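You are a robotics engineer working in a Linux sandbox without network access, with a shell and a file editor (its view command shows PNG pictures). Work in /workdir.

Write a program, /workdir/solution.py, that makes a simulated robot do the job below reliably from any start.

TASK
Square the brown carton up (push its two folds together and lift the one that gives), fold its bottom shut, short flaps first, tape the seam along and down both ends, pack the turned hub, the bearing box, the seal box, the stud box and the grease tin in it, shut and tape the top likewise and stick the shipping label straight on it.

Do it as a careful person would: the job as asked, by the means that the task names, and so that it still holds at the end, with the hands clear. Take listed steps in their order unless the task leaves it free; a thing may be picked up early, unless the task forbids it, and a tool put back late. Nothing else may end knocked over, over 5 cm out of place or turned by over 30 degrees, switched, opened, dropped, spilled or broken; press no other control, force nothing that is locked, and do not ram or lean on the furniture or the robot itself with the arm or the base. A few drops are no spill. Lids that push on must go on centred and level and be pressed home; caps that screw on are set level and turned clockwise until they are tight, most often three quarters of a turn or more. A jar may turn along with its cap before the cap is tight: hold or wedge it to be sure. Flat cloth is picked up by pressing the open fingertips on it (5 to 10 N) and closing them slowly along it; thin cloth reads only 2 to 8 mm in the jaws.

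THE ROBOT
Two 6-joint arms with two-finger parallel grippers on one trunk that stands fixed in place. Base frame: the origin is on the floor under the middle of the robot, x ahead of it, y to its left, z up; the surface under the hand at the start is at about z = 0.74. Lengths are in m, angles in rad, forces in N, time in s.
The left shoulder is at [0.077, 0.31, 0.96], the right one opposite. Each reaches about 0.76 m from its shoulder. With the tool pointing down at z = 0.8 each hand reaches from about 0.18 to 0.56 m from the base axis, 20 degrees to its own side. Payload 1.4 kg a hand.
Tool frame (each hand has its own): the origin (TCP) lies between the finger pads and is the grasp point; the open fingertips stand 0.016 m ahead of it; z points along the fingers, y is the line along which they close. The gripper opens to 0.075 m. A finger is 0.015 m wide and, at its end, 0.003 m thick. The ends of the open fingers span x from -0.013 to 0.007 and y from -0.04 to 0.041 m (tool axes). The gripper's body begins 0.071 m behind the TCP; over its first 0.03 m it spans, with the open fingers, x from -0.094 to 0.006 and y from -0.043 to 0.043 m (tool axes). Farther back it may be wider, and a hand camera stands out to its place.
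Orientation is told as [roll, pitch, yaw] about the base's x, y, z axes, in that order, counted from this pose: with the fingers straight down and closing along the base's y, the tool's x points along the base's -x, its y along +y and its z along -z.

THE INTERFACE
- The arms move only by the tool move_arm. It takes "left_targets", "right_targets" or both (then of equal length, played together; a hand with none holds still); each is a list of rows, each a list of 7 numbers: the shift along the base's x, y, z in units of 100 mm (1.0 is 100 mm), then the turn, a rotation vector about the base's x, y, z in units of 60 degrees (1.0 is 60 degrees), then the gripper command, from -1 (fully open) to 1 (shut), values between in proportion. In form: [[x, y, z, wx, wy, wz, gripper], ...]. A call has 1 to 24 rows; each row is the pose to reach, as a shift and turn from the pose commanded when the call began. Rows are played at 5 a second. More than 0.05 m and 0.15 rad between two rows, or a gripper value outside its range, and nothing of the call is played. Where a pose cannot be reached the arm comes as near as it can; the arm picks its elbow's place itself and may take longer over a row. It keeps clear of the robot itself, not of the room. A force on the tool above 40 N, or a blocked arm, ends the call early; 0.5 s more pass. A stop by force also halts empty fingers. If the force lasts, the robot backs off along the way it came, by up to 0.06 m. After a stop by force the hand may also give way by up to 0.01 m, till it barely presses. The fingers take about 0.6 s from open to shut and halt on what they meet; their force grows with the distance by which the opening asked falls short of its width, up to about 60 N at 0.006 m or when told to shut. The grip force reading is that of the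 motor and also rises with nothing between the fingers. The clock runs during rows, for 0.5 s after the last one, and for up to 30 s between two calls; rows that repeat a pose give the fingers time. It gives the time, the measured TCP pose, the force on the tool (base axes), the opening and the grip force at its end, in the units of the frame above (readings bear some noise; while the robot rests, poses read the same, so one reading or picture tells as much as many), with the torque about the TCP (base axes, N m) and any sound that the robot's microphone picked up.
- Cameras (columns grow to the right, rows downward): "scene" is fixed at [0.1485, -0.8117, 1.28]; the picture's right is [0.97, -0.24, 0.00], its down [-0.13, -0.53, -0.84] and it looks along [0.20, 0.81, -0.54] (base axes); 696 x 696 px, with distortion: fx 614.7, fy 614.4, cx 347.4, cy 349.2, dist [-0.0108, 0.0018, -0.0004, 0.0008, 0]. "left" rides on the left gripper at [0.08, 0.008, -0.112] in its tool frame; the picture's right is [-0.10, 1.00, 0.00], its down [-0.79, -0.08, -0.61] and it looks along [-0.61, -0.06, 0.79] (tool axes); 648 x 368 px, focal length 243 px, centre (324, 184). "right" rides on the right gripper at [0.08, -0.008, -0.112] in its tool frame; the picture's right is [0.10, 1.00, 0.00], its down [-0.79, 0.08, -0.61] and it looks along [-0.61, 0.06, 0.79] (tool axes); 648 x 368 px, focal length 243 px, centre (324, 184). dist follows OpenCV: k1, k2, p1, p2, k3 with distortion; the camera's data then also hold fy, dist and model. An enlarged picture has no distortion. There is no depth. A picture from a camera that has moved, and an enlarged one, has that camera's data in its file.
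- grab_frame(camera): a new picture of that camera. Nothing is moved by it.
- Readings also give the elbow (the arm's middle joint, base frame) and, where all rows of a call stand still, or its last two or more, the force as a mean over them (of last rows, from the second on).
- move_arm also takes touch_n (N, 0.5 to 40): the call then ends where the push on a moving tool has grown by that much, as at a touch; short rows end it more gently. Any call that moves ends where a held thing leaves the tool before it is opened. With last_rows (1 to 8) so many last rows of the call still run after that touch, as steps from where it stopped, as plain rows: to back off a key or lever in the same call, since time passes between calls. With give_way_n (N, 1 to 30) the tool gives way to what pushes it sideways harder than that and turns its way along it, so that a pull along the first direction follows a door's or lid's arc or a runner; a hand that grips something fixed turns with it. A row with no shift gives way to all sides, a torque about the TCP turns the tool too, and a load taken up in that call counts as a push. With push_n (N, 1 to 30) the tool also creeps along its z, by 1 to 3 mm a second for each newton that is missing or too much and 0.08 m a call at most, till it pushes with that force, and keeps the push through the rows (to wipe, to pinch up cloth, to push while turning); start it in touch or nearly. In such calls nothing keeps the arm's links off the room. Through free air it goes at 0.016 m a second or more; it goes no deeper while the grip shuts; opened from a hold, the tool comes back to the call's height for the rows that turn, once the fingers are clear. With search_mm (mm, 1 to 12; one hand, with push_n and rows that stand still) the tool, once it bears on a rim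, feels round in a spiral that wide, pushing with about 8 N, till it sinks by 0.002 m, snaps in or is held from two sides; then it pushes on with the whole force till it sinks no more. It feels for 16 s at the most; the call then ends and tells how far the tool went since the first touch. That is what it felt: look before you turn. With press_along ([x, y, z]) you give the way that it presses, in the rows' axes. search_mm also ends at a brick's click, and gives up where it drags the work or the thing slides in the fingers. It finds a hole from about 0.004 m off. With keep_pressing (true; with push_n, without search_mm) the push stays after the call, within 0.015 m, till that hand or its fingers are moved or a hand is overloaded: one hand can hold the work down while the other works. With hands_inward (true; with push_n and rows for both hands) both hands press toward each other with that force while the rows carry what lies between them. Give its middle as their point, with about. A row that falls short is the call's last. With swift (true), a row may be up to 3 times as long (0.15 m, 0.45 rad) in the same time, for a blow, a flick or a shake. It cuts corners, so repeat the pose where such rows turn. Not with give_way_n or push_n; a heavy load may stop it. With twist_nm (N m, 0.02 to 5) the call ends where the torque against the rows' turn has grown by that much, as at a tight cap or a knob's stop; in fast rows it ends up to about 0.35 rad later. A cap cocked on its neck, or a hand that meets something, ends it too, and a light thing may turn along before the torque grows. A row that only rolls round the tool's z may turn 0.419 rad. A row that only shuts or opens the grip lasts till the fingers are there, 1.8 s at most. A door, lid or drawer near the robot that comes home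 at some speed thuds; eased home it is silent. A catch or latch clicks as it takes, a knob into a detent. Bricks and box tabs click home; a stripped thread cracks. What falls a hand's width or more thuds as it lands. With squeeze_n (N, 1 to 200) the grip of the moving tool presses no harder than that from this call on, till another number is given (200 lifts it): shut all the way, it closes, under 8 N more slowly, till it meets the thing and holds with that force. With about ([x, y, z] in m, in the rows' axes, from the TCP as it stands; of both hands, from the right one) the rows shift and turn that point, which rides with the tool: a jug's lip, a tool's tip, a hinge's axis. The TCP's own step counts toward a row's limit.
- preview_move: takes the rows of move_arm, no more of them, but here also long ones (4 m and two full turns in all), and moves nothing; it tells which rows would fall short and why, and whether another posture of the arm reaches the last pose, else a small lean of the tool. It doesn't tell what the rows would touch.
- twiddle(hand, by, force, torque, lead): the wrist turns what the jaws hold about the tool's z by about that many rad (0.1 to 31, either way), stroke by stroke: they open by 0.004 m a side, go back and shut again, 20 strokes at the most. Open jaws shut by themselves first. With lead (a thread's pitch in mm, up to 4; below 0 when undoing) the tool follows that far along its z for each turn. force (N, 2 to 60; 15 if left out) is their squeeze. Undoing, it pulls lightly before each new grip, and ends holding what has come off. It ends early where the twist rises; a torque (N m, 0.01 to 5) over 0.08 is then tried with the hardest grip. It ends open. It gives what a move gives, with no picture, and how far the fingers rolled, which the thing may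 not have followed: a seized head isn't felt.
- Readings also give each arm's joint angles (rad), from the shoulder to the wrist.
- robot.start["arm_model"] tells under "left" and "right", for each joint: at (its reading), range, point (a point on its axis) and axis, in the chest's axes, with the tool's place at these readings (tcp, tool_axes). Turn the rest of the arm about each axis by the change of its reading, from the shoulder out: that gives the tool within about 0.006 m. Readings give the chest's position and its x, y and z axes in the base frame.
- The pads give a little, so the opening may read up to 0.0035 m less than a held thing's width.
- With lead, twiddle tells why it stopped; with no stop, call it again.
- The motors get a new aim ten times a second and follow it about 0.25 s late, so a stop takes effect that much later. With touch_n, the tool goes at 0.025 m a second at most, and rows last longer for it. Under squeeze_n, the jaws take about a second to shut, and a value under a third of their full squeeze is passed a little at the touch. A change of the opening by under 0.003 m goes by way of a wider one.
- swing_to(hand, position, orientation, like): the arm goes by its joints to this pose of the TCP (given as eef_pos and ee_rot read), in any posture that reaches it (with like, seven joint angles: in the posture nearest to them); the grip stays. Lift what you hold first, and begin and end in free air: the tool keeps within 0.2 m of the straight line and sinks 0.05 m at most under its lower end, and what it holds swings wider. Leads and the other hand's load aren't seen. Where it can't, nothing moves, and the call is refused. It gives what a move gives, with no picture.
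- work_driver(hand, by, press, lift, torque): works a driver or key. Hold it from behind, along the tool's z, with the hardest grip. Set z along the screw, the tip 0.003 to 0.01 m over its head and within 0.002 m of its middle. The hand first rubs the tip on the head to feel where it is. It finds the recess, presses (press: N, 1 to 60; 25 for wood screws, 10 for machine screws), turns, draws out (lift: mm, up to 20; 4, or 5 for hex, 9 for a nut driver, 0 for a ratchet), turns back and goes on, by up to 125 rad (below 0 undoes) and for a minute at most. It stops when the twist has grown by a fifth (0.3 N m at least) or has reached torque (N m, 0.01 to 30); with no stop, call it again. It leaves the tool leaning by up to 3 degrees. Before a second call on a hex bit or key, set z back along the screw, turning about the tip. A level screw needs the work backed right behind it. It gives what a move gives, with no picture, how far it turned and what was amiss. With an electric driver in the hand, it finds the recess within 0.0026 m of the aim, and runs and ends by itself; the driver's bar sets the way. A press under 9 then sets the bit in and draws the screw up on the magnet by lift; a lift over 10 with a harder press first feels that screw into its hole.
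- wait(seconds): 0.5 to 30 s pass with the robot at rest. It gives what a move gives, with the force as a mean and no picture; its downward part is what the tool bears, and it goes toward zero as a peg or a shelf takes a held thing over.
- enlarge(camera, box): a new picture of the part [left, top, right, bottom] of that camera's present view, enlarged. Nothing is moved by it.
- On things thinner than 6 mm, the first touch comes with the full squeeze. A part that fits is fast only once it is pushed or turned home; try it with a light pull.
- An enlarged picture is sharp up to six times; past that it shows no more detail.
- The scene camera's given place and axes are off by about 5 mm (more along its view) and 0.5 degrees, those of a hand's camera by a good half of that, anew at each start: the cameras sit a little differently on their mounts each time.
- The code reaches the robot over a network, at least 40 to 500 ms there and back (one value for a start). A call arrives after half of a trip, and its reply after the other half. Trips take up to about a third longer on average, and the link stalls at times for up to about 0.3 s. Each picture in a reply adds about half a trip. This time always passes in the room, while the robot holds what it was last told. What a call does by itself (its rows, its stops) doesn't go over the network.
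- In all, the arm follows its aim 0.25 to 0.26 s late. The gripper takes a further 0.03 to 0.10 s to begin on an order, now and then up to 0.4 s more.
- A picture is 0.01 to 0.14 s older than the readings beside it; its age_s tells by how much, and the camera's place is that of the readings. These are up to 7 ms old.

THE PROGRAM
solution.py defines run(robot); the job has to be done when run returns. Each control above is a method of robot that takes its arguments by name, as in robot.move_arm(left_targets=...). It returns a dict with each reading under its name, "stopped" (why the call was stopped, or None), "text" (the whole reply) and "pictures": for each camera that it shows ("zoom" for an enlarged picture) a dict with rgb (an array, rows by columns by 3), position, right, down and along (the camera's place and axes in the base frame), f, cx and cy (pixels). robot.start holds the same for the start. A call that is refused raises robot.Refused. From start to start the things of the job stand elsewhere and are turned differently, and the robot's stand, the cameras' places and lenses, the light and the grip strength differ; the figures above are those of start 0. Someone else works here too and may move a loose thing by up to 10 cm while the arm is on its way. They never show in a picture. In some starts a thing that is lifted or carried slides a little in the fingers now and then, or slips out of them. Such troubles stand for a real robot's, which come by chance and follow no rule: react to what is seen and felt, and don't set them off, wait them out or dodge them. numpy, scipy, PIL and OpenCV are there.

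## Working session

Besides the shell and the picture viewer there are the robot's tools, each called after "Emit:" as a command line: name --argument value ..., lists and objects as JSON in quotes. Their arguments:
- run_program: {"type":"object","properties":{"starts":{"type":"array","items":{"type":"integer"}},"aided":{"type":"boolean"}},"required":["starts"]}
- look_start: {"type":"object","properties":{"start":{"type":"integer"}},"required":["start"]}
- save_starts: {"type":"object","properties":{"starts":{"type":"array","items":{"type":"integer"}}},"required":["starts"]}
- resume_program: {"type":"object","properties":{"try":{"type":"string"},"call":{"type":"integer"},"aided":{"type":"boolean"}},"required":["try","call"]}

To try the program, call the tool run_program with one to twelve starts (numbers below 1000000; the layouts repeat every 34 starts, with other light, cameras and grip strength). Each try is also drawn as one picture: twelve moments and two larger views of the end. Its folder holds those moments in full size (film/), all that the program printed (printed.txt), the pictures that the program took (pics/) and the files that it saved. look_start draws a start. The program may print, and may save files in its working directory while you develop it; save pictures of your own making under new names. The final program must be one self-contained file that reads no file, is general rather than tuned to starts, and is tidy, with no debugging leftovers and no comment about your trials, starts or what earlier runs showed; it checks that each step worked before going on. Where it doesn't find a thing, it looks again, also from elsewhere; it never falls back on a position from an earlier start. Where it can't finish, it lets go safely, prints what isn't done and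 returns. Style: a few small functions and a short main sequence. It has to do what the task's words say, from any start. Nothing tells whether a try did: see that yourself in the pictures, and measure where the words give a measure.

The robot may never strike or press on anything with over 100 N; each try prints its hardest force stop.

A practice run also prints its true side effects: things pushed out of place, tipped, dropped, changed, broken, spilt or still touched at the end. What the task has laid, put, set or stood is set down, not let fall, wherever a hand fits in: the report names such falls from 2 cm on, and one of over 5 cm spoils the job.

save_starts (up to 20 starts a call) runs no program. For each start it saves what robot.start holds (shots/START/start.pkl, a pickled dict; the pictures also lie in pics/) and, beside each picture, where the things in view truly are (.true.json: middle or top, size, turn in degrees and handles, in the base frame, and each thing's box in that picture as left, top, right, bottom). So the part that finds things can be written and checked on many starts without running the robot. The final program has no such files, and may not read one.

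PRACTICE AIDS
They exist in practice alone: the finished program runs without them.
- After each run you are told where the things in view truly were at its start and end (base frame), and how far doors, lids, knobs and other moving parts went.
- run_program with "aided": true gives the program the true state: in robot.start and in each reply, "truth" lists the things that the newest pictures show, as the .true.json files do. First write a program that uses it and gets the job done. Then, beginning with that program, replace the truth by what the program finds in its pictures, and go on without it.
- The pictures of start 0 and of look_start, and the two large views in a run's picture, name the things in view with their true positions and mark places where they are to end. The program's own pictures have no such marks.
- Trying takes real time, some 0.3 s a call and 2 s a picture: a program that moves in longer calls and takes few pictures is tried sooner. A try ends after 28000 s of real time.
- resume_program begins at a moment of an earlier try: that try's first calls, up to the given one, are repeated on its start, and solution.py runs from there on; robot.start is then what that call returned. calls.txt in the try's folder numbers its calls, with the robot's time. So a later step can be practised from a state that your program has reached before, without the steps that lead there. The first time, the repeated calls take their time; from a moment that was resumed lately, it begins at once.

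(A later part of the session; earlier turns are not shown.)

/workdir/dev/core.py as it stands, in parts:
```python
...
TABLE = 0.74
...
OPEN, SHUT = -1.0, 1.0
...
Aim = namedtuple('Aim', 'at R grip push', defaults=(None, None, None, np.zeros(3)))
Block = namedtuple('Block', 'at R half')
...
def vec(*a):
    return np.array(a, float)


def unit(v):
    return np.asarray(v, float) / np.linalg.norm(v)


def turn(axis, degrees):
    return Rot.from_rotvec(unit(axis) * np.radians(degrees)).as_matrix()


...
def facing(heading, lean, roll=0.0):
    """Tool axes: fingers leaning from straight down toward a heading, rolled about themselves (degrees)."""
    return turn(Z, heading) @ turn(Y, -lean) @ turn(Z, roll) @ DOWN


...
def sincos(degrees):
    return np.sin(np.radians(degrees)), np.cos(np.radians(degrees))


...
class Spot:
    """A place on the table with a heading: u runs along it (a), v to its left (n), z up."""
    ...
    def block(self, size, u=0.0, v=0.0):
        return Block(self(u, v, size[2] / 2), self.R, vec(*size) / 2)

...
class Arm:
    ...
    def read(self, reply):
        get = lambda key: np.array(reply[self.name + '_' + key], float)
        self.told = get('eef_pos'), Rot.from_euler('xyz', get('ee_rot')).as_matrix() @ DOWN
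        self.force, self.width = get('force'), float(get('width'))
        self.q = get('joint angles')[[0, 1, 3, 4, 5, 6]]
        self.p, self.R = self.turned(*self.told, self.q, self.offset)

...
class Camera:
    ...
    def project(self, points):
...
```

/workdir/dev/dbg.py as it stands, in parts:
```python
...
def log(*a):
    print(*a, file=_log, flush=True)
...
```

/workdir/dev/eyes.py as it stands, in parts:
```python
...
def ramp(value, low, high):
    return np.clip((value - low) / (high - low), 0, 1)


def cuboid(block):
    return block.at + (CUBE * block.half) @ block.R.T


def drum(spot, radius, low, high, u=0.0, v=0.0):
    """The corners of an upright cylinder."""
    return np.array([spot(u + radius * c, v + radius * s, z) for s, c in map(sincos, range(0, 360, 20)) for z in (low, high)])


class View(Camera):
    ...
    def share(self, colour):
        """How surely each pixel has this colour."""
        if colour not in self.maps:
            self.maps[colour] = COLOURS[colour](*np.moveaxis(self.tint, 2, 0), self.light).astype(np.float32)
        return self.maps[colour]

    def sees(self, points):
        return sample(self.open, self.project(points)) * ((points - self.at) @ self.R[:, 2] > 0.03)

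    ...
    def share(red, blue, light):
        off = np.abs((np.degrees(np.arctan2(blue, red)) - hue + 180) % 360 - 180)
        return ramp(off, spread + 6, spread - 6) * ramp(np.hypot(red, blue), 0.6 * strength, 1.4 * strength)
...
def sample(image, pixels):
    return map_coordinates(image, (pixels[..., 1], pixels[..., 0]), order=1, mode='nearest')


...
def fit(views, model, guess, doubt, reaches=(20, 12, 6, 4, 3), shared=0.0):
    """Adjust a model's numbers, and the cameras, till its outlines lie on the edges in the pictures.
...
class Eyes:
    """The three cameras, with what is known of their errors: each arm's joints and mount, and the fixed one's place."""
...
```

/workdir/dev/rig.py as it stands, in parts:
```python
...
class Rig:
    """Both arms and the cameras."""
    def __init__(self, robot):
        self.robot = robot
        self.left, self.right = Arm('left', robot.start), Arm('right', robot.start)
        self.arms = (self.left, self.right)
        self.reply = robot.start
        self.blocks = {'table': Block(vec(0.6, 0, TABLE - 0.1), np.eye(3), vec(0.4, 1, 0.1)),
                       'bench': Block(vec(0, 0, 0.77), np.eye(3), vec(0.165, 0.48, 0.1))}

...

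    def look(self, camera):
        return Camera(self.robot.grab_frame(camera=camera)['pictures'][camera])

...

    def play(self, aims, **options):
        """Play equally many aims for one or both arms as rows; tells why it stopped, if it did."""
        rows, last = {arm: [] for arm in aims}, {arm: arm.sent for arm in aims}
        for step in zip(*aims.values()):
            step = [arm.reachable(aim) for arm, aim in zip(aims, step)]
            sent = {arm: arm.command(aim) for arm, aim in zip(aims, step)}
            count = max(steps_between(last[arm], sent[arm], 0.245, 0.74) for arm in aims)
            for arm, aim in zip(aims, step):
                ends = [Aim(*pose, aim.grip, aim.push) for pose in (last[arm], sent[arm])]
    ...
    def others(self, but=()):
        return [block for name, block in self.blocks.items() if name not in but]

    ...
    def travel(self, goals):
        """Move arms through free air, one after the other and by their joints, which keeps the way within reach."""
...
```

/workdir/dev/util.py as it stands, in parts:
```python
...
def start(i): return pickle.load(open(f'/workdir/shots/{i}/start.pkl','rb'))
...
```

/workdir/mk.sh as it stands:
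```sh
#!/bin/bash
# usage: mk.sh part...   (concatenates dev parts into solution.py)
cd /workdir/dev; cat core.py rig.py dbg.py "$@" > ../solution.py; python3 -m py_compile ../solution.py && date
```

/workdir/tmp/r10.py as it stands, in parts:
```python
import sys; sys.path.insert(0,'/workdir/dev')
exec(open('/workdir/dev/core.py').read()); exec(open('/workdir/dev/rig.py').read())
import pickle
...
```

View /workdir/tmp/a.png

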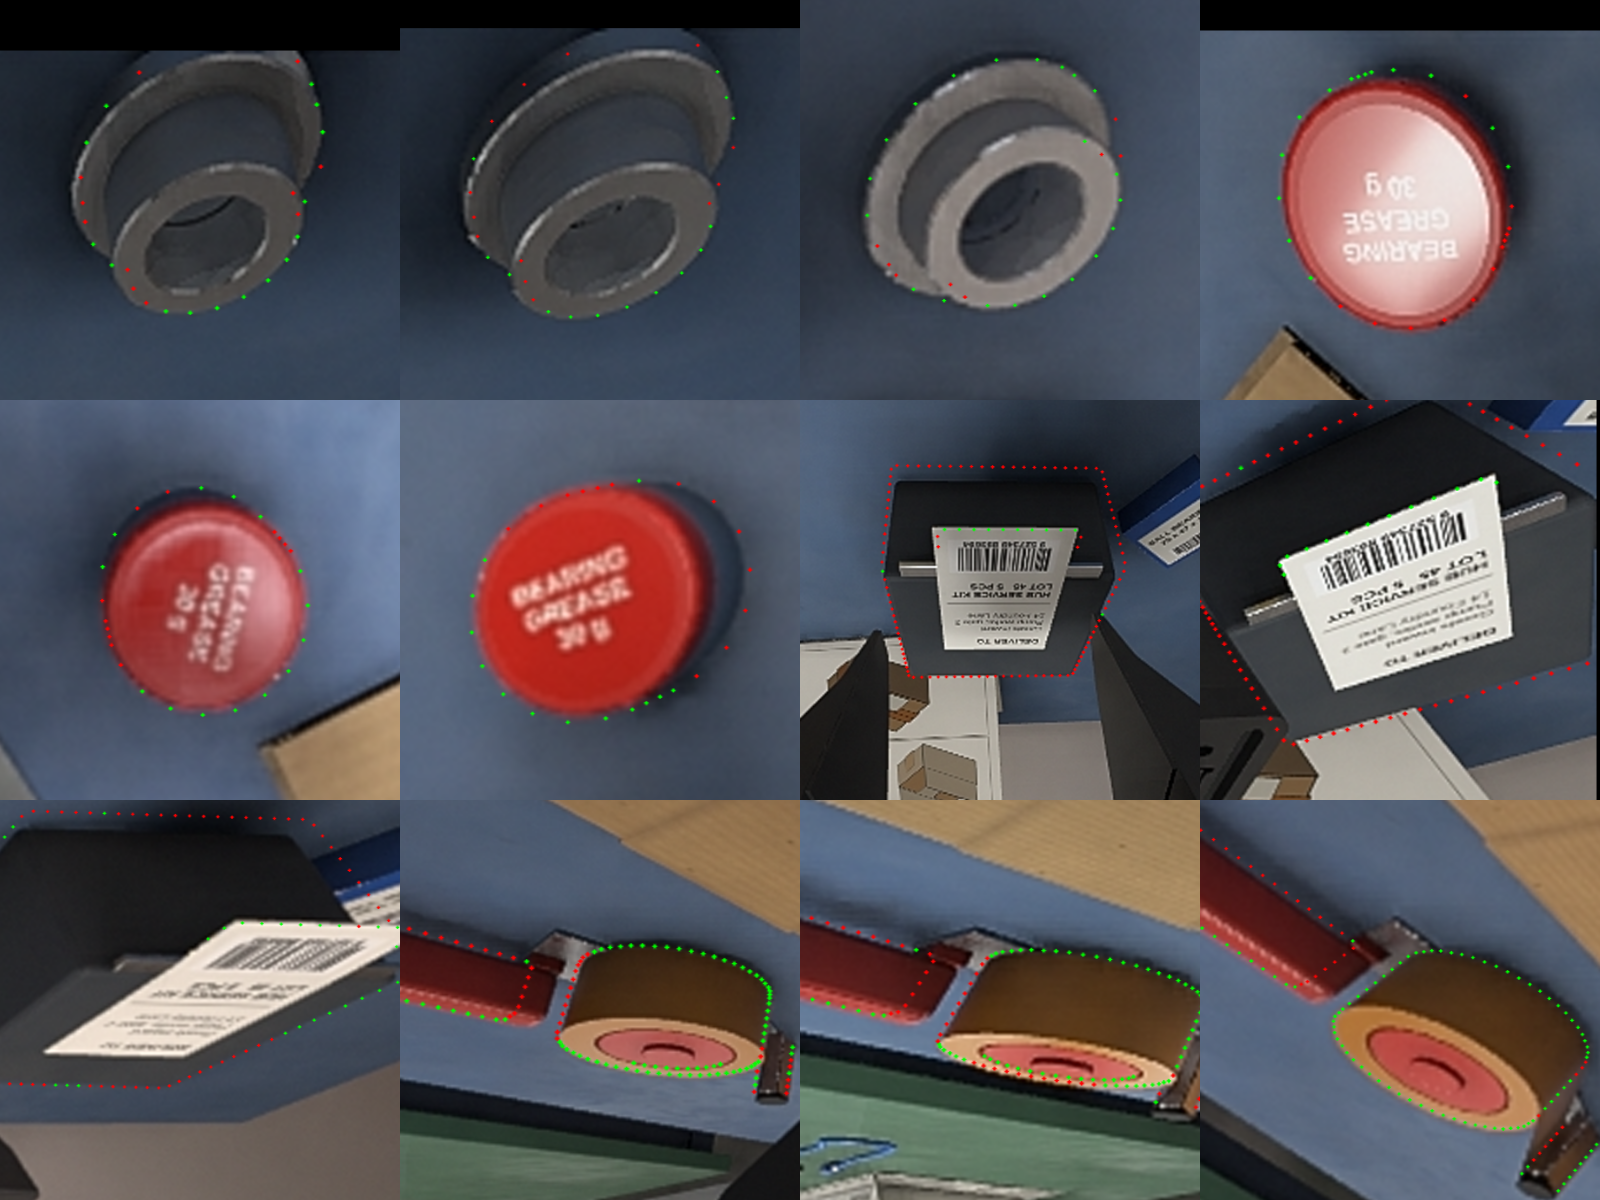

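```bash
cd /workdir
cat > dev/shapes.py <<'E'
GOODS = {'turned hub': (0.052, 0.052, 0.03), 'bearing box': (0.052, 0.052, 0.02), 'seal box': (0.052, 0.052, 0.022),
         'stud box': (0.07, 0.042, 0.028), 'grease tin': (0.05, 0.05, 0.026)}
PAINT = {'stud box': 'yellow', 'seal box': 'green', 'bearing box': 'blue', 'grease tin': 'red', 'turned hub': 'grey'}
ROUND = ('turned hub', 'grease tin')
LONG, WIDE, HIGH, FLAP, BOARD = 0.21, 0.15, 0.091, 0.075, 0.003
GUN_HEIGHT, LABEL_HEIGHT = 0.028, 0.075
ORIGIN = Spot((0, 0), 0)


class Carton(namedtuple('Carton', 'spot standing wall flaps')):
    """Where the carton's middle is, whether it stands on an end, and the angles of its walls and flaps.

    The flaps go near, right, far, left: first those on top, or toward the robot while it lies, then the others."""

    def boards(self):
        sine, cosine = sincos(self.wall)
        long, short = LONG * X, WIDE * (cosine * X + sine * Z)
        corners = (0 * X, long, long + short, short) + 0.007 * max(cosine, 0) ** 2 * np.outer((0, 0, 1, 1), Z)
        boards = []
        for k, side in enumerate((long, short, -long, -short)):
            along, length, half = unit(side), np.linalg.norm(side), HIGH / 2 - 0.004 * (k % 2)
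            inward = np.cross(along, Y)
            middle = corners[k] + (side - long - short + BOARD * inward) / 2
            boards.append(Block(middle, np.c_[along, Y, inward], vec(length / 2, half, BOARD / 2)))
            for end, angle in ((-Y, self.flaps[k]), (Y, self.flaps[k + 4])):
                out = sincos(angle)[1] * end + sincos(angle)[0] * inward
                boards.append(Block(middle + half * end + out * FLAP / 2, np.c_[along, out, np.cross(along, out)],
                                    vec(length / 2 - 0.003, FLAP / 2, BOARD / 2)))
        R, at = self.spot.R @ turn(X, -90 * self.standing), self.spot(0, 0, self.middle)
        return [Block(at + R @ board.at, R @ board.R, board.half) for board in boards]

    def solids(self):
        return [(cuboid(board), 'brown') for board in self.boards()]

    @property
    def middle(self):
        if not self.standing:
            return WIDE / 2 * sincos(self.wall)[0]
        return HIGH / 2 + (0.002 if self.flaps[4] > 45 else FLAP)

    @property
    def rim(self):
        return self.middle + HIGH / 2

    def bent(self, which, angle):
        flaps = self.flaps.copy()
        flaps[list(which)] = angle
        return self._replace(flaps=flaps)


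def good_solids(name, spot):
    if name == 'grease tin':
        return [(drum(spot, 0.025, 0.016, 0.026), 'red')]
    if name == 'turned hub':
        return [(drum(spot, 0.0265, 0.005, 0.009), 'thing'), (drum(spot, 0.0185, 0.009, 0.03), 'thing')]
    return [(cuboid(spot.block(GOODS[name])), 'thing')]


def gun_solids(at, R):
    """The tape gun with its middle at a point, its length along R's x and its roll's axis along R's z."""
    parts = [(drum(ORIGIN, 0.054, -0.022, 0.026, 0.037, 0.0085), 'brown'),
             (drum(ORIGIN, 0.036, 0.0262, 0.027, 0.037, 0.0085), 'red'),
             (drum(ORIGIN, 0.012, -0.023, 0.025, 0.1415, -0.0505), 'thing'),
             (cuboid(Block(ORIGIN(-0.09, -0.017, 0.001), ORIGIN.R, vec(0.063, 0.0095, 0.015))), 'red')]
    return [(at + (points - ORIGIN.at) @ R.T, colour) for points, colour in parts]


def lying_gun(spot):
    return gun_solids(spot(0, 0, GUN_HEIGHT), spot.R)


def label_solids(spot):
    """The label, and the feeder that it juts out of."""
    return [(cuboid(Block(spot(0, 0, LABEL_HEIGHT), spot.R, vec(0.05, 0.032, 0.0003))), 'white'),
            (cuboid(spot.block((0.108, 0.11, 0.073), 0.035)), 'dark')]
E
cat > dev/look.py <<'E'
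def ring(radius, z, count=8):
    return np.array([ORIGIN(radius * c, radius * s, z) for s, c in map(sincos, np.arange(count) * 360 / count)])


def inside(solids):
    """A few points well within each solid, with its colour."""
    few = lambda points: points[::2] if len(points) == 8 else points[1::6]
    return [(0.7 * few(points) + 0.3 * points.mean(axis=0), colour) for points, colour in solids]


def coloured(views, points, colour):
    """How surely these points have a colour, by all views that show them."""
    total = seen = 0.0
    for view in views:
        weight = view.sees(points)
        total, seen = total + weight * sample(view.share(colour), view.project(points)), seen + weight
    return total / (seen + 0.3)


def search(views, probes, places, headings):
    """The spot, of these places and headings, at which most probes (points and their colour) are right, and its score."""
    scores = [np.mean([np.log(0.05 + coloured(views, places[:, None] + (points - ORIGIN.at) @ turn(Z, way).T, colour).mean(axis=1))
                       for points, colour in probes], axis=0) for way in headings]
    k, j = np.unravel_index(np.argmax(scores), np.shape(scores))
    return Spot(places[j], headings[k]), float(np.exp(scores[k][j]))


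def around(spot, reach, step):
    """Places on the table round a spot."""
    shifts = np.arange(-round(reach / step), round(reach / step) + 1) * step
    return spot.at + np.array([(x, y, 0) for x in shifts for y in shifts if np.hypot(x, y) <= reach + step / 2])


def table_places(step):
    return np.array([(x, y, TABLE) for x in np.arange(0.2, 0.78, step) for y in np.arange(-0.8, 0.52, step)])


def fit_spot(views, solids, spot, reaches=(12, 8, 5, 3, 3)):
    """A thing's spot after fitting its outline, and how much of that was found."""
    found = fit(views, lambda x: solids(Spot(x, x[2])), vec(*spot.at[:2], spot.heading), vec(0.02, 0.02, 20), reaches)
    return Spot(found.numbers, found.numbers[2]), found.quality


def find_good(views, name, places):
    height = GOODS[name][2]
    rim = np.vstack([ring(0.022, height), ring(0.024, height / 2)]) if name != 'turned hub' else ring(0.015, height)
    probes = [(rim, PAINT[name]), (ring(0.014, height), 'thing'), (ring(0.055, 0), 'table')]
    spot, score = search(views, probes, places, [0])
    headings = [0] if name in ROUND else range(0, 180 if name == 'stud box' else 90, 30)
    spot, quality = max((fit_spot(views, lambda s: good_solids(name, s), Spot(spot.at, way)) for way in headings),
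                        key=lambda found: found[1])
    log('good', name, spot.at[:2], round(spot.heading), 'score %.2f q %.2f' % (score, quality))  # DEV
    return spot if score > 0.3 and quality > 0.25 else None


def find_gun(views, places, headings):
    probes = inside(lying_gun(ORIGIN))[1::2] + [(ring(0.046, 0.054) + (0.037, 0.0085, 0), 'brown')]
    spot, score = search(views, probes, places, headings)
    spot, quality = fit_spot(views, lying_gun, spot, (20, 12, 8, 5, 3, 3))
    log('gun', spot.at[:2], round(spot.heading), 'score %.2f q %.2f' % (score, quality))  # DEV
    return spot if score > 0.3 and quality > 0.25 else None


def find_label(views, places, headings):
    beside = np.array([ORIGIN(u, v, 0.07) for u in (0.0, 0.04, 0.07) for v in (-0.045, 0.045)])
    spot, score = search(views, [inside(label_solids(ORIGIN))[0], (beside, 'dark')], places, headings)
    spot, quality = fit_spot(views, label_solids, spot)
    log('label', spot.at[:2], round(spot.heading), 'score %.2f q %.2f' % (score, quality))  # DEV
    return spot if score > 0.3 and quality > 0.25 else None


def free_table(views):
    """Where the table begins, and where the leaflet stands on it."""
    places = table_places(0.005)
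    rows = places[:, 0].reshape(len(np.unique(places[:, 0])), -1)[:, 0]
    blue = coloured(views, places, 'table').reshape(len(rows), -1) > 0.5
    edge = rows[np.argmax(blue.sum(axis=1) > 0.3 * blue.sum(axis=1).max())]
    sheet = cv2.morphologyEx(np.uint8(coloured(views, places, 'white') + coloured(views, places, 'brown') > 0.5).reshape(blue.shape),
                             cv2.MORPH_OPEN, np.ones((5, 5)))
    return edge, sheet
E
python3 - <<'E'
s=open('/workdir/dev/eyes.py').read()
s=s.replace("""           'dark':""","""           'grey': lambda red, blue, light: ramp(np.hypot(red, blue), 0.2, 0.1) * ramp(light, -0.7, -0.4),
           'dark':""")
s=s.replace('''    return map_coordinates(image, (pixels[..., 1], pixels[..., 0]), order=1, mode='nearest')''','''    return map_coordinates(image, (pixels[..., 1], pixels[..., 0]), order=1, mode='nearest', prefilter=False)''')
open('/workdir/dev/eyes.py','w').write(s)
s=open('/workdir/dev/rig.py').read()
a=s.index('    def look('); b=s.index('    def play(')
s=s[:a]+s[b:]
s=s.replace("        self.reply = robot.start\n","        self.reply, self.eyes = robot.start, Eyes(robot, self.arms)\n")
open('/workdir/dev/rig.py','w').write(s)
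E
cat > dev/e_survey.py <<'E'


POSES=[((.30,.22,.99),(-5,0,0),(.28,-.52,.98),(-15,0,0)),
       ((.42,.16,.95),(-65,15,0),(.38,-.42,.95),(60,15,0)),
       ((.33,.02,.95),(-35,15,35),(.32,-.30,.93),(0,25,-30)),
       ((.30,.30,1.0),(0,10,0),(.32,-.06,.97),(25,5,-10))]
def run(robot):
    rig=Rig(robot); L,R=rig.arms; out=[]
    def keep(name,pic): out.append((name,pic,dict(rig.reply,pictures=None)))
    for c in ('scene','left','right'): keep(c,robot.start['pictures'][c])
    T={}
    for a,fa,b,fb in POSES:
        rig.travel({L:Aim(vec(*a),facing(*fa),OPEN),R:Aim(vec(*b),facing(*fb),OPEN)})
        for c in ('left','right'):
            r=robot.grab_frame(camera=c); keep(c,r['pictures'][c]); T.update({t['name']:t for t in r['truth']})
    r=robot.grab_frame(camera='scene'); keep('scene',r['pictures']['scene']); T.update({t['name']:t for t in r['truth']})
    pickle.dump((out,robot.start,T),open('survey.pkl','wb'))
E
sed -i 's/cat core.py rig.py dbg.py/cat core.py eyes.py rig.py shapes.py look.py dbg.py/' mk.sh; ./mk.sh e_survey.py
```

```text
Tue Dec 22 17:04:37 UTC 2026
```

Emit:
run_program --starts '[34,35,36,38,40,47,53,62,65,44,50,56]' --aided true

```text
start 34: the program ran to its end; ended at 30 s after 17 calls; force stops 0; side effects: none; picture: runs/047_start34/film.png
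truly, at the start (base frame, m): brown carton middle [0.311, -0.149, 0.742], turned -84.0 degrees; turned hub middle [0.426, 0.008, 0.755], turned 162.0 degrees; brown carton inside top [0.272, -0.153, 0.818], turned -84.0 degrees; bearing box middle [0.262, 0.051, 0.75], turned 85.0 degrees; seal box middle [0.43, 0.104, 0.751], turned -66.0 degrees; stud box middle [0.301, 0.24, 0.754], turned -14.0 degrees; grease tin middle [0.476, 0.254, 0.753], turned 0.0 degrees; shipping label middle [0.532, 0.104, 0.815], turned -76.0 degrees; brown carton front top flap middle [0.395, -0.141, 0.742], turned to 0.0 degrees (shut 90.0, open 0.0); brown carton left wall middle [0.308, -0.119, 0.748], turned to 2.0 degrees (shut 90.0, open 0.0); brown carton left top flap middle [0.388, -0.111, 0.748], turned to 0.0 degrees (shut 90.0, open 0.0); brown carton back wall middle [0.327, -0.298, 0.751], turned to 178.0 degrees (shut 90.0, open 0.0); brown carton back top flap middle [0.41, -0.29, 0.751], turned to 0.0 degrees (shut 90.0, open 0.0); brown carton left bottom flap middle [0.229, -0.128, 0.748], turned to 0.0 degrees (shut 90.0, open 0.0); brown carton front bottom flap middle [0.228, -0.158, 0.742], turned to 0.0 degrees (shut 90.0, open 0.0); brown carton right wall middle [0.33, -0.329, 0.744], turned to 2.0 degrees (shut 90.0, open 0.0)
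truly, at the end (base frame, m): brown carton middle [0.311, -0.149, 0.742], turned -84.0 degrees; turned hub middle [0.426, 0.008, 0.755], turned 162.0 degrees; brown carton inside top [0.272, -0.153, 0.818], turned -84.0 degrees; bearing box middle [0.262, 0.051, 0.75], turned 85.0 degrees; seal box middle [0.43, 0.104, 0.751], turned -66.0 degrees; stud box middle [0.301, 0.24, 0.754], turned -14.0 degrees; grease tin middle [0.476, 0.254, 0.753], turned 0.0 degrees; shipping label middle [0.532, 0.104, 0.815], turned -76.0 degrees; brown carton left wall middle [0.308, -0.119, 0.748], turned to 2.0 degrees (shut 90.0, open 0.0); brown carton left top flap middle [0.388, -0.111, 0.748], turned to 0.0 degrees (shut 90.0, open 0.0); brown carton left bottom flap middle [0.229, -0.128, 0.748], turned to 0.0 degrees (shut 90.0, open 0.0); brown carton front top flap middle [0.395, -0.141, 0.742], turned to 0.0 degrees (shut 90.0, open 0.0); brown carton front bottom flap middle [0.228, -0.158, 0.742], turned to 0.0 degrees (shut 90.0, open 0.0); brown carton back wall middle [0.327, -0.298, 0.751], turned to 178.0 degrees (shut 90.0, open 0.0); brown carton back top flap middle [0.41, -0.29, 0.751], turned to 0.0 degrees (shut 90.0, open 0.0); brown carton back bottom flap middle [0.243, -0.307, 0.751], turned to 0.0 degrees (shut 90.0, open 0.0)
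truly, parts that move: brown carton front top flap turns from 90 (shut) to 0 (open) degrees: 0 at the start, 0 to 0 on the way, 0 at the end; brown carton left wall turns from 90 (shut) to 0 (open) degrees: 2 at the start, 2 to 2 on the way, 2 at the end; brown carton left top flap turns from 90 (shut) to 0 (open) degrees: 0 at the start, 0 to 0 on the way, 0 at the end; brown carton back wall turns from 90 (shut) to 0 (open) degrees: 178 at the start, 178 to 178 on the way, 178 at the end; brown carton back top flap turns from 90 (shut) to 0 (open) degrees: 0 at the start, 0 to 0 on the way, 0 at the end; brown carton left bottom flap turns from 90 (shut) to 0 (open) degrees: 0 at the start, 0 to 0 on the way, 0 at the end; brown carton front bottom flap turns from 90 (shut) to 0 (open) degrees: 0 at the start, 0 to 0 on the way, 0 at the end; brown carton right wall turns from 90 (shut) to 0 (open) degrees: 2 at the start, 2 to 2 on the way, 2 at the end

start 35: the program ran to its end; ended at 25 s after 17 calls; force stops 0; side effects: none; picture: runs/047_start35/film.png
truly, at the start (base frame, m): brown carton middle [0.422, -0.204, 0.742], turned -124.0 degrees; turned hub middle [0.276, 0.132, 0.755], turned -112.0 degrees; brown carton inside top [0.389, -0.181, 0.818], turned -124.0 degrees; bearing box middle [0.42, 0.119, 0.75], turned -180.0 degrees; seal box middle [0.285, 0.216, 0.751], turned 161.0 degrees; stud box middle [0.367, 0.0, 0.754], turned -52.0 degrees; grease tin middle [0.547, 0.185, 0.753], turned 9.0 degrees; shipping label middle [0.553, 0.052, 0.815], turned -78.0 degrees; brown carton left bottom flap middle [0.373, -0.134, 0.748], turned to 0.0 degrees (shut 90.0, open 0.0); brown carton front bottom flap middle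 [0.352, -0.157, 0.742], turned to 0.0 degrees (shut 90.0, open 0.0); brown carton left wall middle [0.439, -0.179, 0.748], turned to 2.0 degrees (shut 90.0, open 0.0); brown carton back bottom flap middle [0.268, -0.281, 0.751], turned to 0.0 degrees (shut 90.0, open 0.0); brown carton back wall middle [0.338, -0.328, 0.751], turned to 178.0 degrees (shut 90.0, open 0.0); brown carton left top flap middle [0.505, -0.224, 0.748], turned to 0.0 degrees (shut 90.0, open 0.0); brown carton front top flap middle [0.491, -0.251, 0.742], turned to 0.0 degrees (shut 90.0, open 0.0); brown carton right bottom flap middle [0.255, -0.308, 0.744], turned to -0.0 degrees (shut 90.0, open 0.0)
truly, at the end (base frame, m): brown carton middle [0.422, -0.204, 0.742], turned -124.0 degrees; turned hub middle [0.276, 0.132, 0.755], turned -112.0 degrees; brown carton inside top [0.389, -0.181, 0.818], turned -124.0 degrees; bearing box middle [0.42, 0.119, 0.75], turned -180.0 degrees; seal box middle [0.285, 0.216, 0.751], turned 161.0 degrees; stud box middle [0.367, 0.0, 0.754], turned -52.0 degrees; grease tin middle [0.547, 0.185, 0.753], turned 9.0 degrees; shipping label middle [0.553, 0.052, 0.815], turned -78.0 degrees; brown carton left bottom flap middle [0.373, -0.134, 0.748], turned to 0.0 degrees (shut 90.0, open 0.0); brown carton front bottom flap middle [0.352, -0.157, 0.742], turned to 0.0 degrees (shut 90.0, open 0.0); brown carton left wall middle [0.439, -0.179, 0.748], turned to 2.0 degrees (shut 90.0, open 0.0); brown carton back bottom flap middle [0.268, -0.281, 0.751], turned to 0.0 degrees (shut 90.0, open 0.0); brown carton left top flap middle [0.505, -0.224, 0.748], turned to 0.0 degrees (shut 90.0, open 0.0); brown carton right bottom flap middle [0.255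, -0.308, 0.744], turned to -0.0 degrees (shut 90.0, open 0.0); brown carton front top flap middle [0.491, -0.251, 0.742], turned to 0.0 degrees (shut 90.0, open 0.0); brown carton back wall middle [0.338, -0.328, 0.751], turned to 178.0 degrees (shut 90.0, open 0.0)
truly, parts that move: brown carton left bottom flap turns from 90 (shut) to 0 (open) degrees: 0 at the start, 0 to 0 on the way, 0 at the end; brown carton front bottom flap turns from 90 (shut) to 0 (open) degrees: 0 at the start, 0 to 0 on the way, 0 at the end; brown carton left wall turns from 90 (shut) to 0 (open) degrees: 2 at the start, 2 to 2 on the way, 2 at the end; brown carton back bottom flap turns from 90 (shut) to 0 (open) degrees: 0 at the start, 0 to 0 on the way, 0 at the end; brown carton back wall turns from 90 (shut) to 0 (open) degrees: 178 at the start, 178 to 178 on the way, 178 at the end; brown carton left top flap turns from 90 (shut) to 0 (open) degrees: 0 at the start, 0 to 0 on the way, 0 at the end; brown carton front top flap turns from 90 (shut) to 0 (open) degrees: 0 at the start, 0 to 0 on the way, 0 at the end; brown carton right bottom flap turns from 90 (shut) to 0 (open) degrees: -0 at the start, -0 to -0 on the way, -0 at the end

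start 36: the program ran to its end; ended at 27 s after 17 calls; force stops 0; side effects: none; picture: runs/047_start36/film.png
truly, at the start (base frame, m): brown carton middle [0.491, -0.215, 0.742], turned -77.0 degrees; turned hub middle [0.625, 0.142, 0.755], turned -119.0 degrees; brown carton inside top [0.452, -0.224, 0.818], turned -77.0 degrees; bearing box middle [0.466, -0.032, 0.75], turned 54.0 degrees; seal box middle [0.521, 0.149, 0.751], turned -75.0 degrees; stud box middle [0.546, 0.028, 0.754], turned 88.0 degrees; grease tin middle [0.431, 0.195, 0.753], turned 161.0 degrees; shipping label middle [0.627, 0.012, 0.815], turned -91.0 degrees; brown carton left bottom flap middle [0.406, -0.204, 0.748], turned to 0.0 degrees (shut 90.0, open 0.0); brown carton front bottom flap middle [0.409, -0.234, 0.742], turned to 0.0 degrees (shut 90.0, open 0.0); brown carton left wall middle [0.484, -0.186, 0.748], turned to 2.0 degrees (shut 90.0, open 0.0); brown carton left top flap middle [0.562, -0.168, 0.748], turned to 0.0 degrees (shut 90.0, open 0.0); brown carton back bottom flap middle [0.443, -0.38, 0.751], turned to 0.0 degrees (shut 90.0, open 0.0); brown carton front top flap middle [0.573, -0.196, 0.742], turned to 0.0 degrees (shut 90.0, open 0.0); brown carton right bottom flap middle [0.454, -0.409, 0.744], turned to -0.0 degrees (shut 90.0, open 0.0); brown carton back wall middle [0.525, -0.361, 0.751], turned to 178.0 degrees (shut 90.0, open 0.0)
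truly, at the end (base frame, m): brown carton middle [0.491, -0.215, 0.742], turned -77.0 degrees; turned hub middle [0.625, 0.142, 0.755], turned -119.0 degrees; brown carton inside top [0.452, -0.224, 0.818], turned -77.0 degrees; bearing box middle [0.466, -0.032, 0.75], turned 54.0 degrees; seal box middle [0.521, 0.149, 0.751], turned -75.0 degrees; stud box middle [0.546, 0.028, 0.754], turned 88.0 degrees; grease tin middle [0.431, 0.195, 0.753], turned 161.0 degrees; shipping label middle [0.627, 0.012, 0.815], turned -91.0 degrees; brown carton left bottom flap middle [0.406, -0.204, 0.748], turned to 0.0 degrees (shut 90.0, open 0.0); brown carton front bottom flap middle [0.409, -0.234, 0.742], turned to 0.0 degrees (shut 90.0, open 0.0); brown carton left wall middle [0.484, -0.186, 0.748], turned to 2.0 degrees (shut 90.0, open 0.0); brown carton left top flap middle [0.562, -0.168, 0.748], turned to 0.0 degrees (shut 90.0, open 0.0); brown carton front top flap middle [0.573, -0.196, 0.742], turned to 0.0 degrees (shut 90.0, open 0.0); label feeder middle [0.66, 0.011, 0.777], turned -91.0 degrees; brown carton back bottom flap middle [0.443, -0.38, 0.751], turned to 0.0 degrees (shut 90.0, open 0.0); brown carton back wall middle [0.525, -0.361, 0.751], turned to 178.0 degrees (shut 90.0, open 0.0)
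truly, parts that move: brown carton left bottom flap turns from 90 (shut) to 0 (open) degrees: 0 at the start, 0 to 0 on the way, 0 at the end; brown carton front bottom flap turns from 90 (shut) to 0 (open) degrees: 0 at the start, 0 to 0 on the way, 0 at the end; brown carton left wall turns from 90 (shut) to 0 (open) degrees: 2 at the start, 2 to 2 on the way, 2 at the end; brown carton left top flap turns from 90 (shut) to 0 (open) degrees: 0 at the start, 0 to 0 on the way, 0 at the end; brown carton back bottom flap turns from 90 (shut) to 0 (open) degrees: 0 at the start, 0 to 0 on the way, 0 at the end; brown carton front top flap turns from 90 (shut) to 0 (open) degrees: 0 at the start, 0 to 0 on the way, 0 at the end; brown carton right bottom flap turns from 90 (shut) to 0 (open) degrees: -0 at the start, -0 to -0 on the way, -0 at the end; brown carton back wall turns from 90 (shut) to 0 (open) degrees: 178 at the start, 178 to 178 on the way, 178 at the end

start 38: the program ran to its end; ended at 26 s after 17 calls; force stops 0; side effects: none; picture: runs/047_start38/film.png
truly, at the start (base frame, m): brown carton middle [0.474, -0.267, 0.742], turned -86.0 degrees; turned hub middle [0.462, 0.017, 0.755], turned -90.0 degrees; brown carton inside top [0.434, -0.27, 0.818], turned -86.0 degrees; bearing box middle [0.426, -0.063, 0.75], turned 42.0 degrees; seal box middle [0.343, 0.053, 0.751], turned -98.0 degrees; stud box middle [0.619, -0.265, 0.754], turned -87.0 degrees; grease tin middle [0.55, 0.071, 0.753], turned -83.0 degrees; shipping label middle [0.541, -0.052, 0.815], turned -90.0 degrees; brown carton front bottom flap middle [0.39, -0.274, 0.742], turned to 0.0 degrees (shut 90.0, open 0.0); brown carton left bottom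 flap middle [0.392, -0.243, 0.748], turned to 0.0 degrees (shut 90.0, open 0.0); brown carton back bottom flap middle [0.401, -0.423, 0.751], turned to 0.0 degrees (shut 90.0, open 0.0); brown carton left wall middle [0.472, -0.237, 0.748], turned to 2.0 degrees (shut 90.0, open 0.0); brown carton right bottom flap middle [0.408, -0.453, 0.744], turned to -0.0 degrees (shut 90.0, open 0.0); brown carton back wall middle [0.485, -0.417, 0.751], turned to 178.0 degrees (shut 90.0, open 0.0); brown carton right wall middle [0.487, -0.447, 0.744], turned to 2.0 degrees (shut 90.0, open 0.0); brown carton left top flap middle [0.551, -0.231, 0.748], turned to 0.0 degrees (shut 90.0, open 0.0)
truly, at the end (base frame, m): brown carton middle [0.474, -0.267, 0.742], turned -86.0 degrees; turned hub middle [0.462, 0.017, 0.755], turned -90.0 degrees; brown carton inside top [0.434, -0.27, 0.818], turned -86.0 degrees; bearing box middle [0.426, -0.063, 0.75], turned 42.0 degrees; seal box middle [0.343, 0.053, 0.751], turned -98.0 degrees; stud box middle [0.619, -0.265, 0.754], turned -87.0 degrees; grease tin middle [0.55, 0.071, 0.753], turned -83.0 degrees; shipping label middle [0.541, -0.052, 0.815], turned -90.0 degrees; brown carton left bottom flap middle [0.392, -0.243, 0.748], turned to 0.0 degrees (shut 90.0, open 0.0); label feeder middle [0.574, -0.052, 0.777], turned -90.0 degrees; brown carton front bottom flap middle [0.39, -0.274, 0.742], turned to 0.0 degrees (shut 90.0, open 0.0); brown carton left wall middle [0.472, -0.237, 0.748], turned to 2.0 degrees (shut 90.0, open 0.0); brown carton left top flap middle [0.551, -0.231, 0.748], turned to 0.0 degrees (shut 90.0, open 0.0); brown carton front top flap middle [0.557, -0.261, 0.742], turned to 0.0 degrees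 (shut 90.0, open 0.0); brown carton back bottom flap middle [0.401, -0.423, 0.751], turned to 0.0 degrees (shut 90.0, open 0.0)
truly, parts that move: brown carton front bottom flap turns from 90 (shut) to 0 (open) degrees: 0 at the start, 0 to 0 on the way, 0 at the end; brown carton left bottom flap turns from 90 (shut) to 0 (open) degrees: 0 at the start, 0 to 0 on the way, 0 at the end; brown carton back bottom flap turns from 90 (shut) to 0 (open) degrees: 0 at the start, 0 to 0 on the way, 0 at the end; brown carton left wall turns from 90 (shut) to 0 (open) degrees: 2 at the start, 2 to 2 on the way, 2 at the end; brown carton right bottom flap turns from 90 (shut) to 0 (open) degrees: -0 at the start, -0 to -0 on the way, -0 at the end; brown carton back wall turns from 90 (shut) to 0 (open) degrees: 178 at the start, 178 to 178 on the way, 178 at the end; brown carton right wall turns from 90 (shut) to 0 (open) degrees: 2 at the start, 2 to 2 on the way, 2 at the end; brown carton left top flap turns from 90 (shut) to 0 (open) degrees: 0 at the start, 0 to 0 on the way, 0 at the end

start 40: the program ran to its end; ended at 24 s after 17 calls; force stops 0; side effects: none; picture: runs/047_start40/film.png
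truly, at the start (base frame, m): brown carton middle [0.432, -0.272, 0.742], turned -62.0 degrees; turned hub middle [0.476, 0.066, 0.755], turned 42.0 degrees; brown carton inside top [0.397, -0.29, 0.818], turned -62.0 degrees; bearing box middle [0.589, -0.161, 0.75], turned 88.0 degrees; seal box middle [0.392, 0.124, 0.751], turned 0.0 degrees; stud box middle [0.387, -0.035, 0.754], turned -110.0 degrees; grease tin middle [0.481, 0.17, 0.753], turned 175.0 degrees; shipping label middle [0.606, -0.025, 0.815], turned -68.0 degrees; brown carton left bottom flap middle [0.347, -0.282, 0.748], turned to 0.0 degrees (shut 90.0, open 0.0); brown carton front bottom flap middle [0.357, -0.311, 0.742], turned to 0.0 degrees (shut 90.0, open 0.0); brown carton left wall middle [0.418, -0.245, 0.748], turned to 2.0 degrees (shut 90.0, open 0.0); brown carton left top flap middle [0.489, -0.208, 0.748], turned to 0.0 degrees (shut 90.0, open 0.0); brown carton back bottom flap middle [0.427, -0.444, 0.751], turned to 0.0 degrees (shut 90.0, open 0.0); brown carton front top flap middle [0.506, -0.233, 0.742], turned to 0.0 degrees (shut 90.0, open 0.0); brown carton back wall middle [0.501, -0.405, 0.751], turned to 178.0 degrees (shut 90.0, open 0.0); brown carton right bottom flap middle [0.444, -0.469, 0.744], turned to -0.0 degrees (shut 90.0, open 0.0)
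truly, at the end (base frame, m): brown carton middle [0.432, -0.272, 0.742], turned -62.0 degrees; turned hub middle [0.476, 0.066, 0.755], turned 42.0 degrees; brown carton inside top [0.397, -0.29, 0.818], turned -62.0 degrees; bearing box middle [0.589, -0.161, 0.75], turned 88.0 degrees; seal box middle [0.392, 0.124, 0.751], turned 0.0 degrees; stud box middle [0.387, -0.035, 0.754], turned -110.0 degrees; grease tin middle [0.481, 0.17, 0.753], turned 175.0 degrees; shipping label middle [0.606, -0.025, 0.815], turned -68.0 degrees; brown carton left wall middle [0.418, -0.245, 0.748], turned to 2.0 degrees (shut 90.0, open 0.0); brown carton left bottom flap middle [0.347, -0.282, 0.748], turned to 0.0 degrees (shut 90.0, open 0.0); brown carton left top flap middle [0.489, -0.208, 0.748], turned to 0.0 degrees (shut 90.0, open 0.0); brown carton front bottom flap middle [0.357, -0.311, 0.742], turned to 0.0 degrees (shut 90.0, open 0.0); brown carton front top flap middle [0.506, -0.233, 0.742], turned to 0.0 degrees (shut 90.0, open 0.0); label feeder middle [0.637, -0.013, 0.777], turned -68.0 degrees
truly, parts that move: brown carton left bottom flap turns from 90 (shut) to 0 (open) degrees: 0 at the start, 0 to 0 on the way, 0 at the end; brown carton front bottom flap turns from 90 (shut) to 0 (open) degrees: 0 at the start, 0 to 0 on the way, 0 at the end; brown carton left wall turns from 90 (shut) to 0 (open) degrees: 2 at the start, 2 to 2 on the way, 2 at the end; brown carton left top flap turns from 90 (shut) to 0 (open) degrees: 0 at the start, 0 to 0 on the way, 0 at the end; brown carton back bottom flap turns from 90 (shut) to 0 (open) degrees: 0 at the start, 0 to 0 on the way, 0 at the end; brown carton front top flap turns from 90 (shut) to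 0 (open) degrees: 0 at the start, 0 to 0 on the way, 0 at the end; brown carton back wall turns from 90 (shut) to 0 (open) degrees: 178 at the start, 178 to 178 on the way, 178 at the end; brown carton right bottom flap turns from 90 (shut) to 0 (open) degrees: -0 at the start, -0 to -0 on the way, -0 at the end

start 47: the program ran to its end; ended at 27 s after 17 calls; force stops 0; side effects: none; picture: runs/047_start47/film.png
truly, at the start (base frame, m): brown carton middle [0.377, -0.083, 0.742], turned -87.0 degrees; turned hub middle [0.391, 0.208, 0.755], turned 36.0 degrees; brown carton inside top [0.338, -0.086, 0.818], turned -87.0 degrees; bearing box middle [0.258, 0.042, 0.75], turned -72.0 degrees; seal box middle [0.476, 0.27, 0.751], turned 79.0 degrees; stud box middle [0.335, 0.115, 0.754], turned 94.0 degrees; grease tin middle [0.305, 0.294, 0.753], turned 104.0 degrees; shipping label middle [0.555, 0.121, 0.815], turned -84.0 degrees; brown carton front bottom flap middle [0.293, -0.088, 0.742], turned to 0.0 degrees (shut 90.0, open 0.0); brown carton left bottom flap middle [0.296, -0.058, 0.748], turned to 0.0 degrees (shut 90.0, open 0.0); brown carton left wall middle [0.375, -0.053, 0.748], turned to 2.0 degrees (shut 90.0, open 0.0); brown carton back bottom flap middle [0.302, -0.238, 0.751], turned to 0.0 degrees (shut 90.0, open 0.0); brown carton back wall middle [0.385, -0.233, 0.751], turned to 178.0 degrees (shut 90.0, open 0.0); brown carton left top flap middle [0.455, -0.049, 0.748], turned to 0.0 degrees (shut 90.0, open 0.0); brown carton front top flap middle [0.461, -0.079, 0.742], turned to 0.0 degrees (shut 90.0, open 0.0); brown carton back top flap middle [0.469, -0.228, 0.751], turned to 0.0 degrees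 (shut 90.0, open 0.0)
truly, at the end (base frame, m): brown carton middle [0.377, -0.083, 0.742], turned -87.0 degrees; turned hub middle [0.391, 0.208, 0.755], turned 36.0 degrees; brown carton inside top [0.338, -0.086, 0.818], turned -87.0 degrees; bearing box middle [0.258, 0.042, 0.75], turned -72.0 degrees; seal box middle [0.476, 0.27, 0.751], turned 79.0 degrees; stud box middle [0.335, 0.115, 0.754], turned 94.0 degrees; grease tin middle [0.305, 0.294, 0.753], turned 104.0 degrees; shipping label middle [0.555, 0.121, 0.815], turned -84.0 degrees; brown carton left bottom flap middle [0.296, -0.058, 0.748], turned to 0.0 degrees (shut 90.0, open 0.0); brown carton left wall middle [0.375, -0.053, 0.748], turned to 2.0 degrees (shut 90.0, open 0.0); brown carton front bottom flap middle [0.293, -0.088, 0.742], turned to 0.0 degrees (shut 90.0, open 0.0); brown carton left top flap middle [0.455, -0.049, 0.748], turned to 0.0 degrees (shut 90.0, open 0.0); brown carton front top flap middle [0.461, -0.079, 0.742], turned to 0.0 degrees (shut 90.0, open 0.0); brown carton back bottom flap middle [0.302, -0.238, 0.751], turned to 0.0 degrees (shut 90.0, open 0.0); brown carton back wall middle [0.385, -0.233, 0.751], turned to 178.0 degrees (shut 90.0, open 0.0); brown carton back top flap middle [0.469, -0.228, 0.751], turned to 0.0 degrees (shut 90.0, open 0.0)
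truly, parts that move: brown carton front bottom flap turns from 90 (shut) to 0 (open) degrees: 0 at the start, 0 to 0 on the way, 0 at the end; brown carton left bottom flap turns from 90 (shut) to 0 (open) degrees: 0 at the start, 0 to 0 on the way, 0 at the end; brown carton left wall turns from 90 (shut) to 0 (open) degrees: 2 at the start, 2 to 2 on the way, 2 at the end; brown carton back bottom flap turns from 90 (shut) to 0 (open) degrees: 0 at the start, 0 to 0 on the way, 0 at the end; brown carton back wall turns from 90 (shut) to 0 (open) degrees: 178 at the start, 178 to 178 on the way, 178 at the end; brown carton left top flap turns from 90 (shut) to 0 (open) degrees: 0 at the start, 0 to 0 on the way, 0 at the end; brown carton front top flap turns from 90 (shut) to 0 (open) degrees: 0 at the start, 0 to 0 on the way, 0 at the end; brown carton back top flap turns from 90 (shut) to 0 (open) degrees: 0 at the start, 0 to 0 on the way, 0 at the end

start 53: the program ran to its end; ended at 25 s after 17 calls; force stops 0; side effects: none; picture: runs/047_start53/film.png
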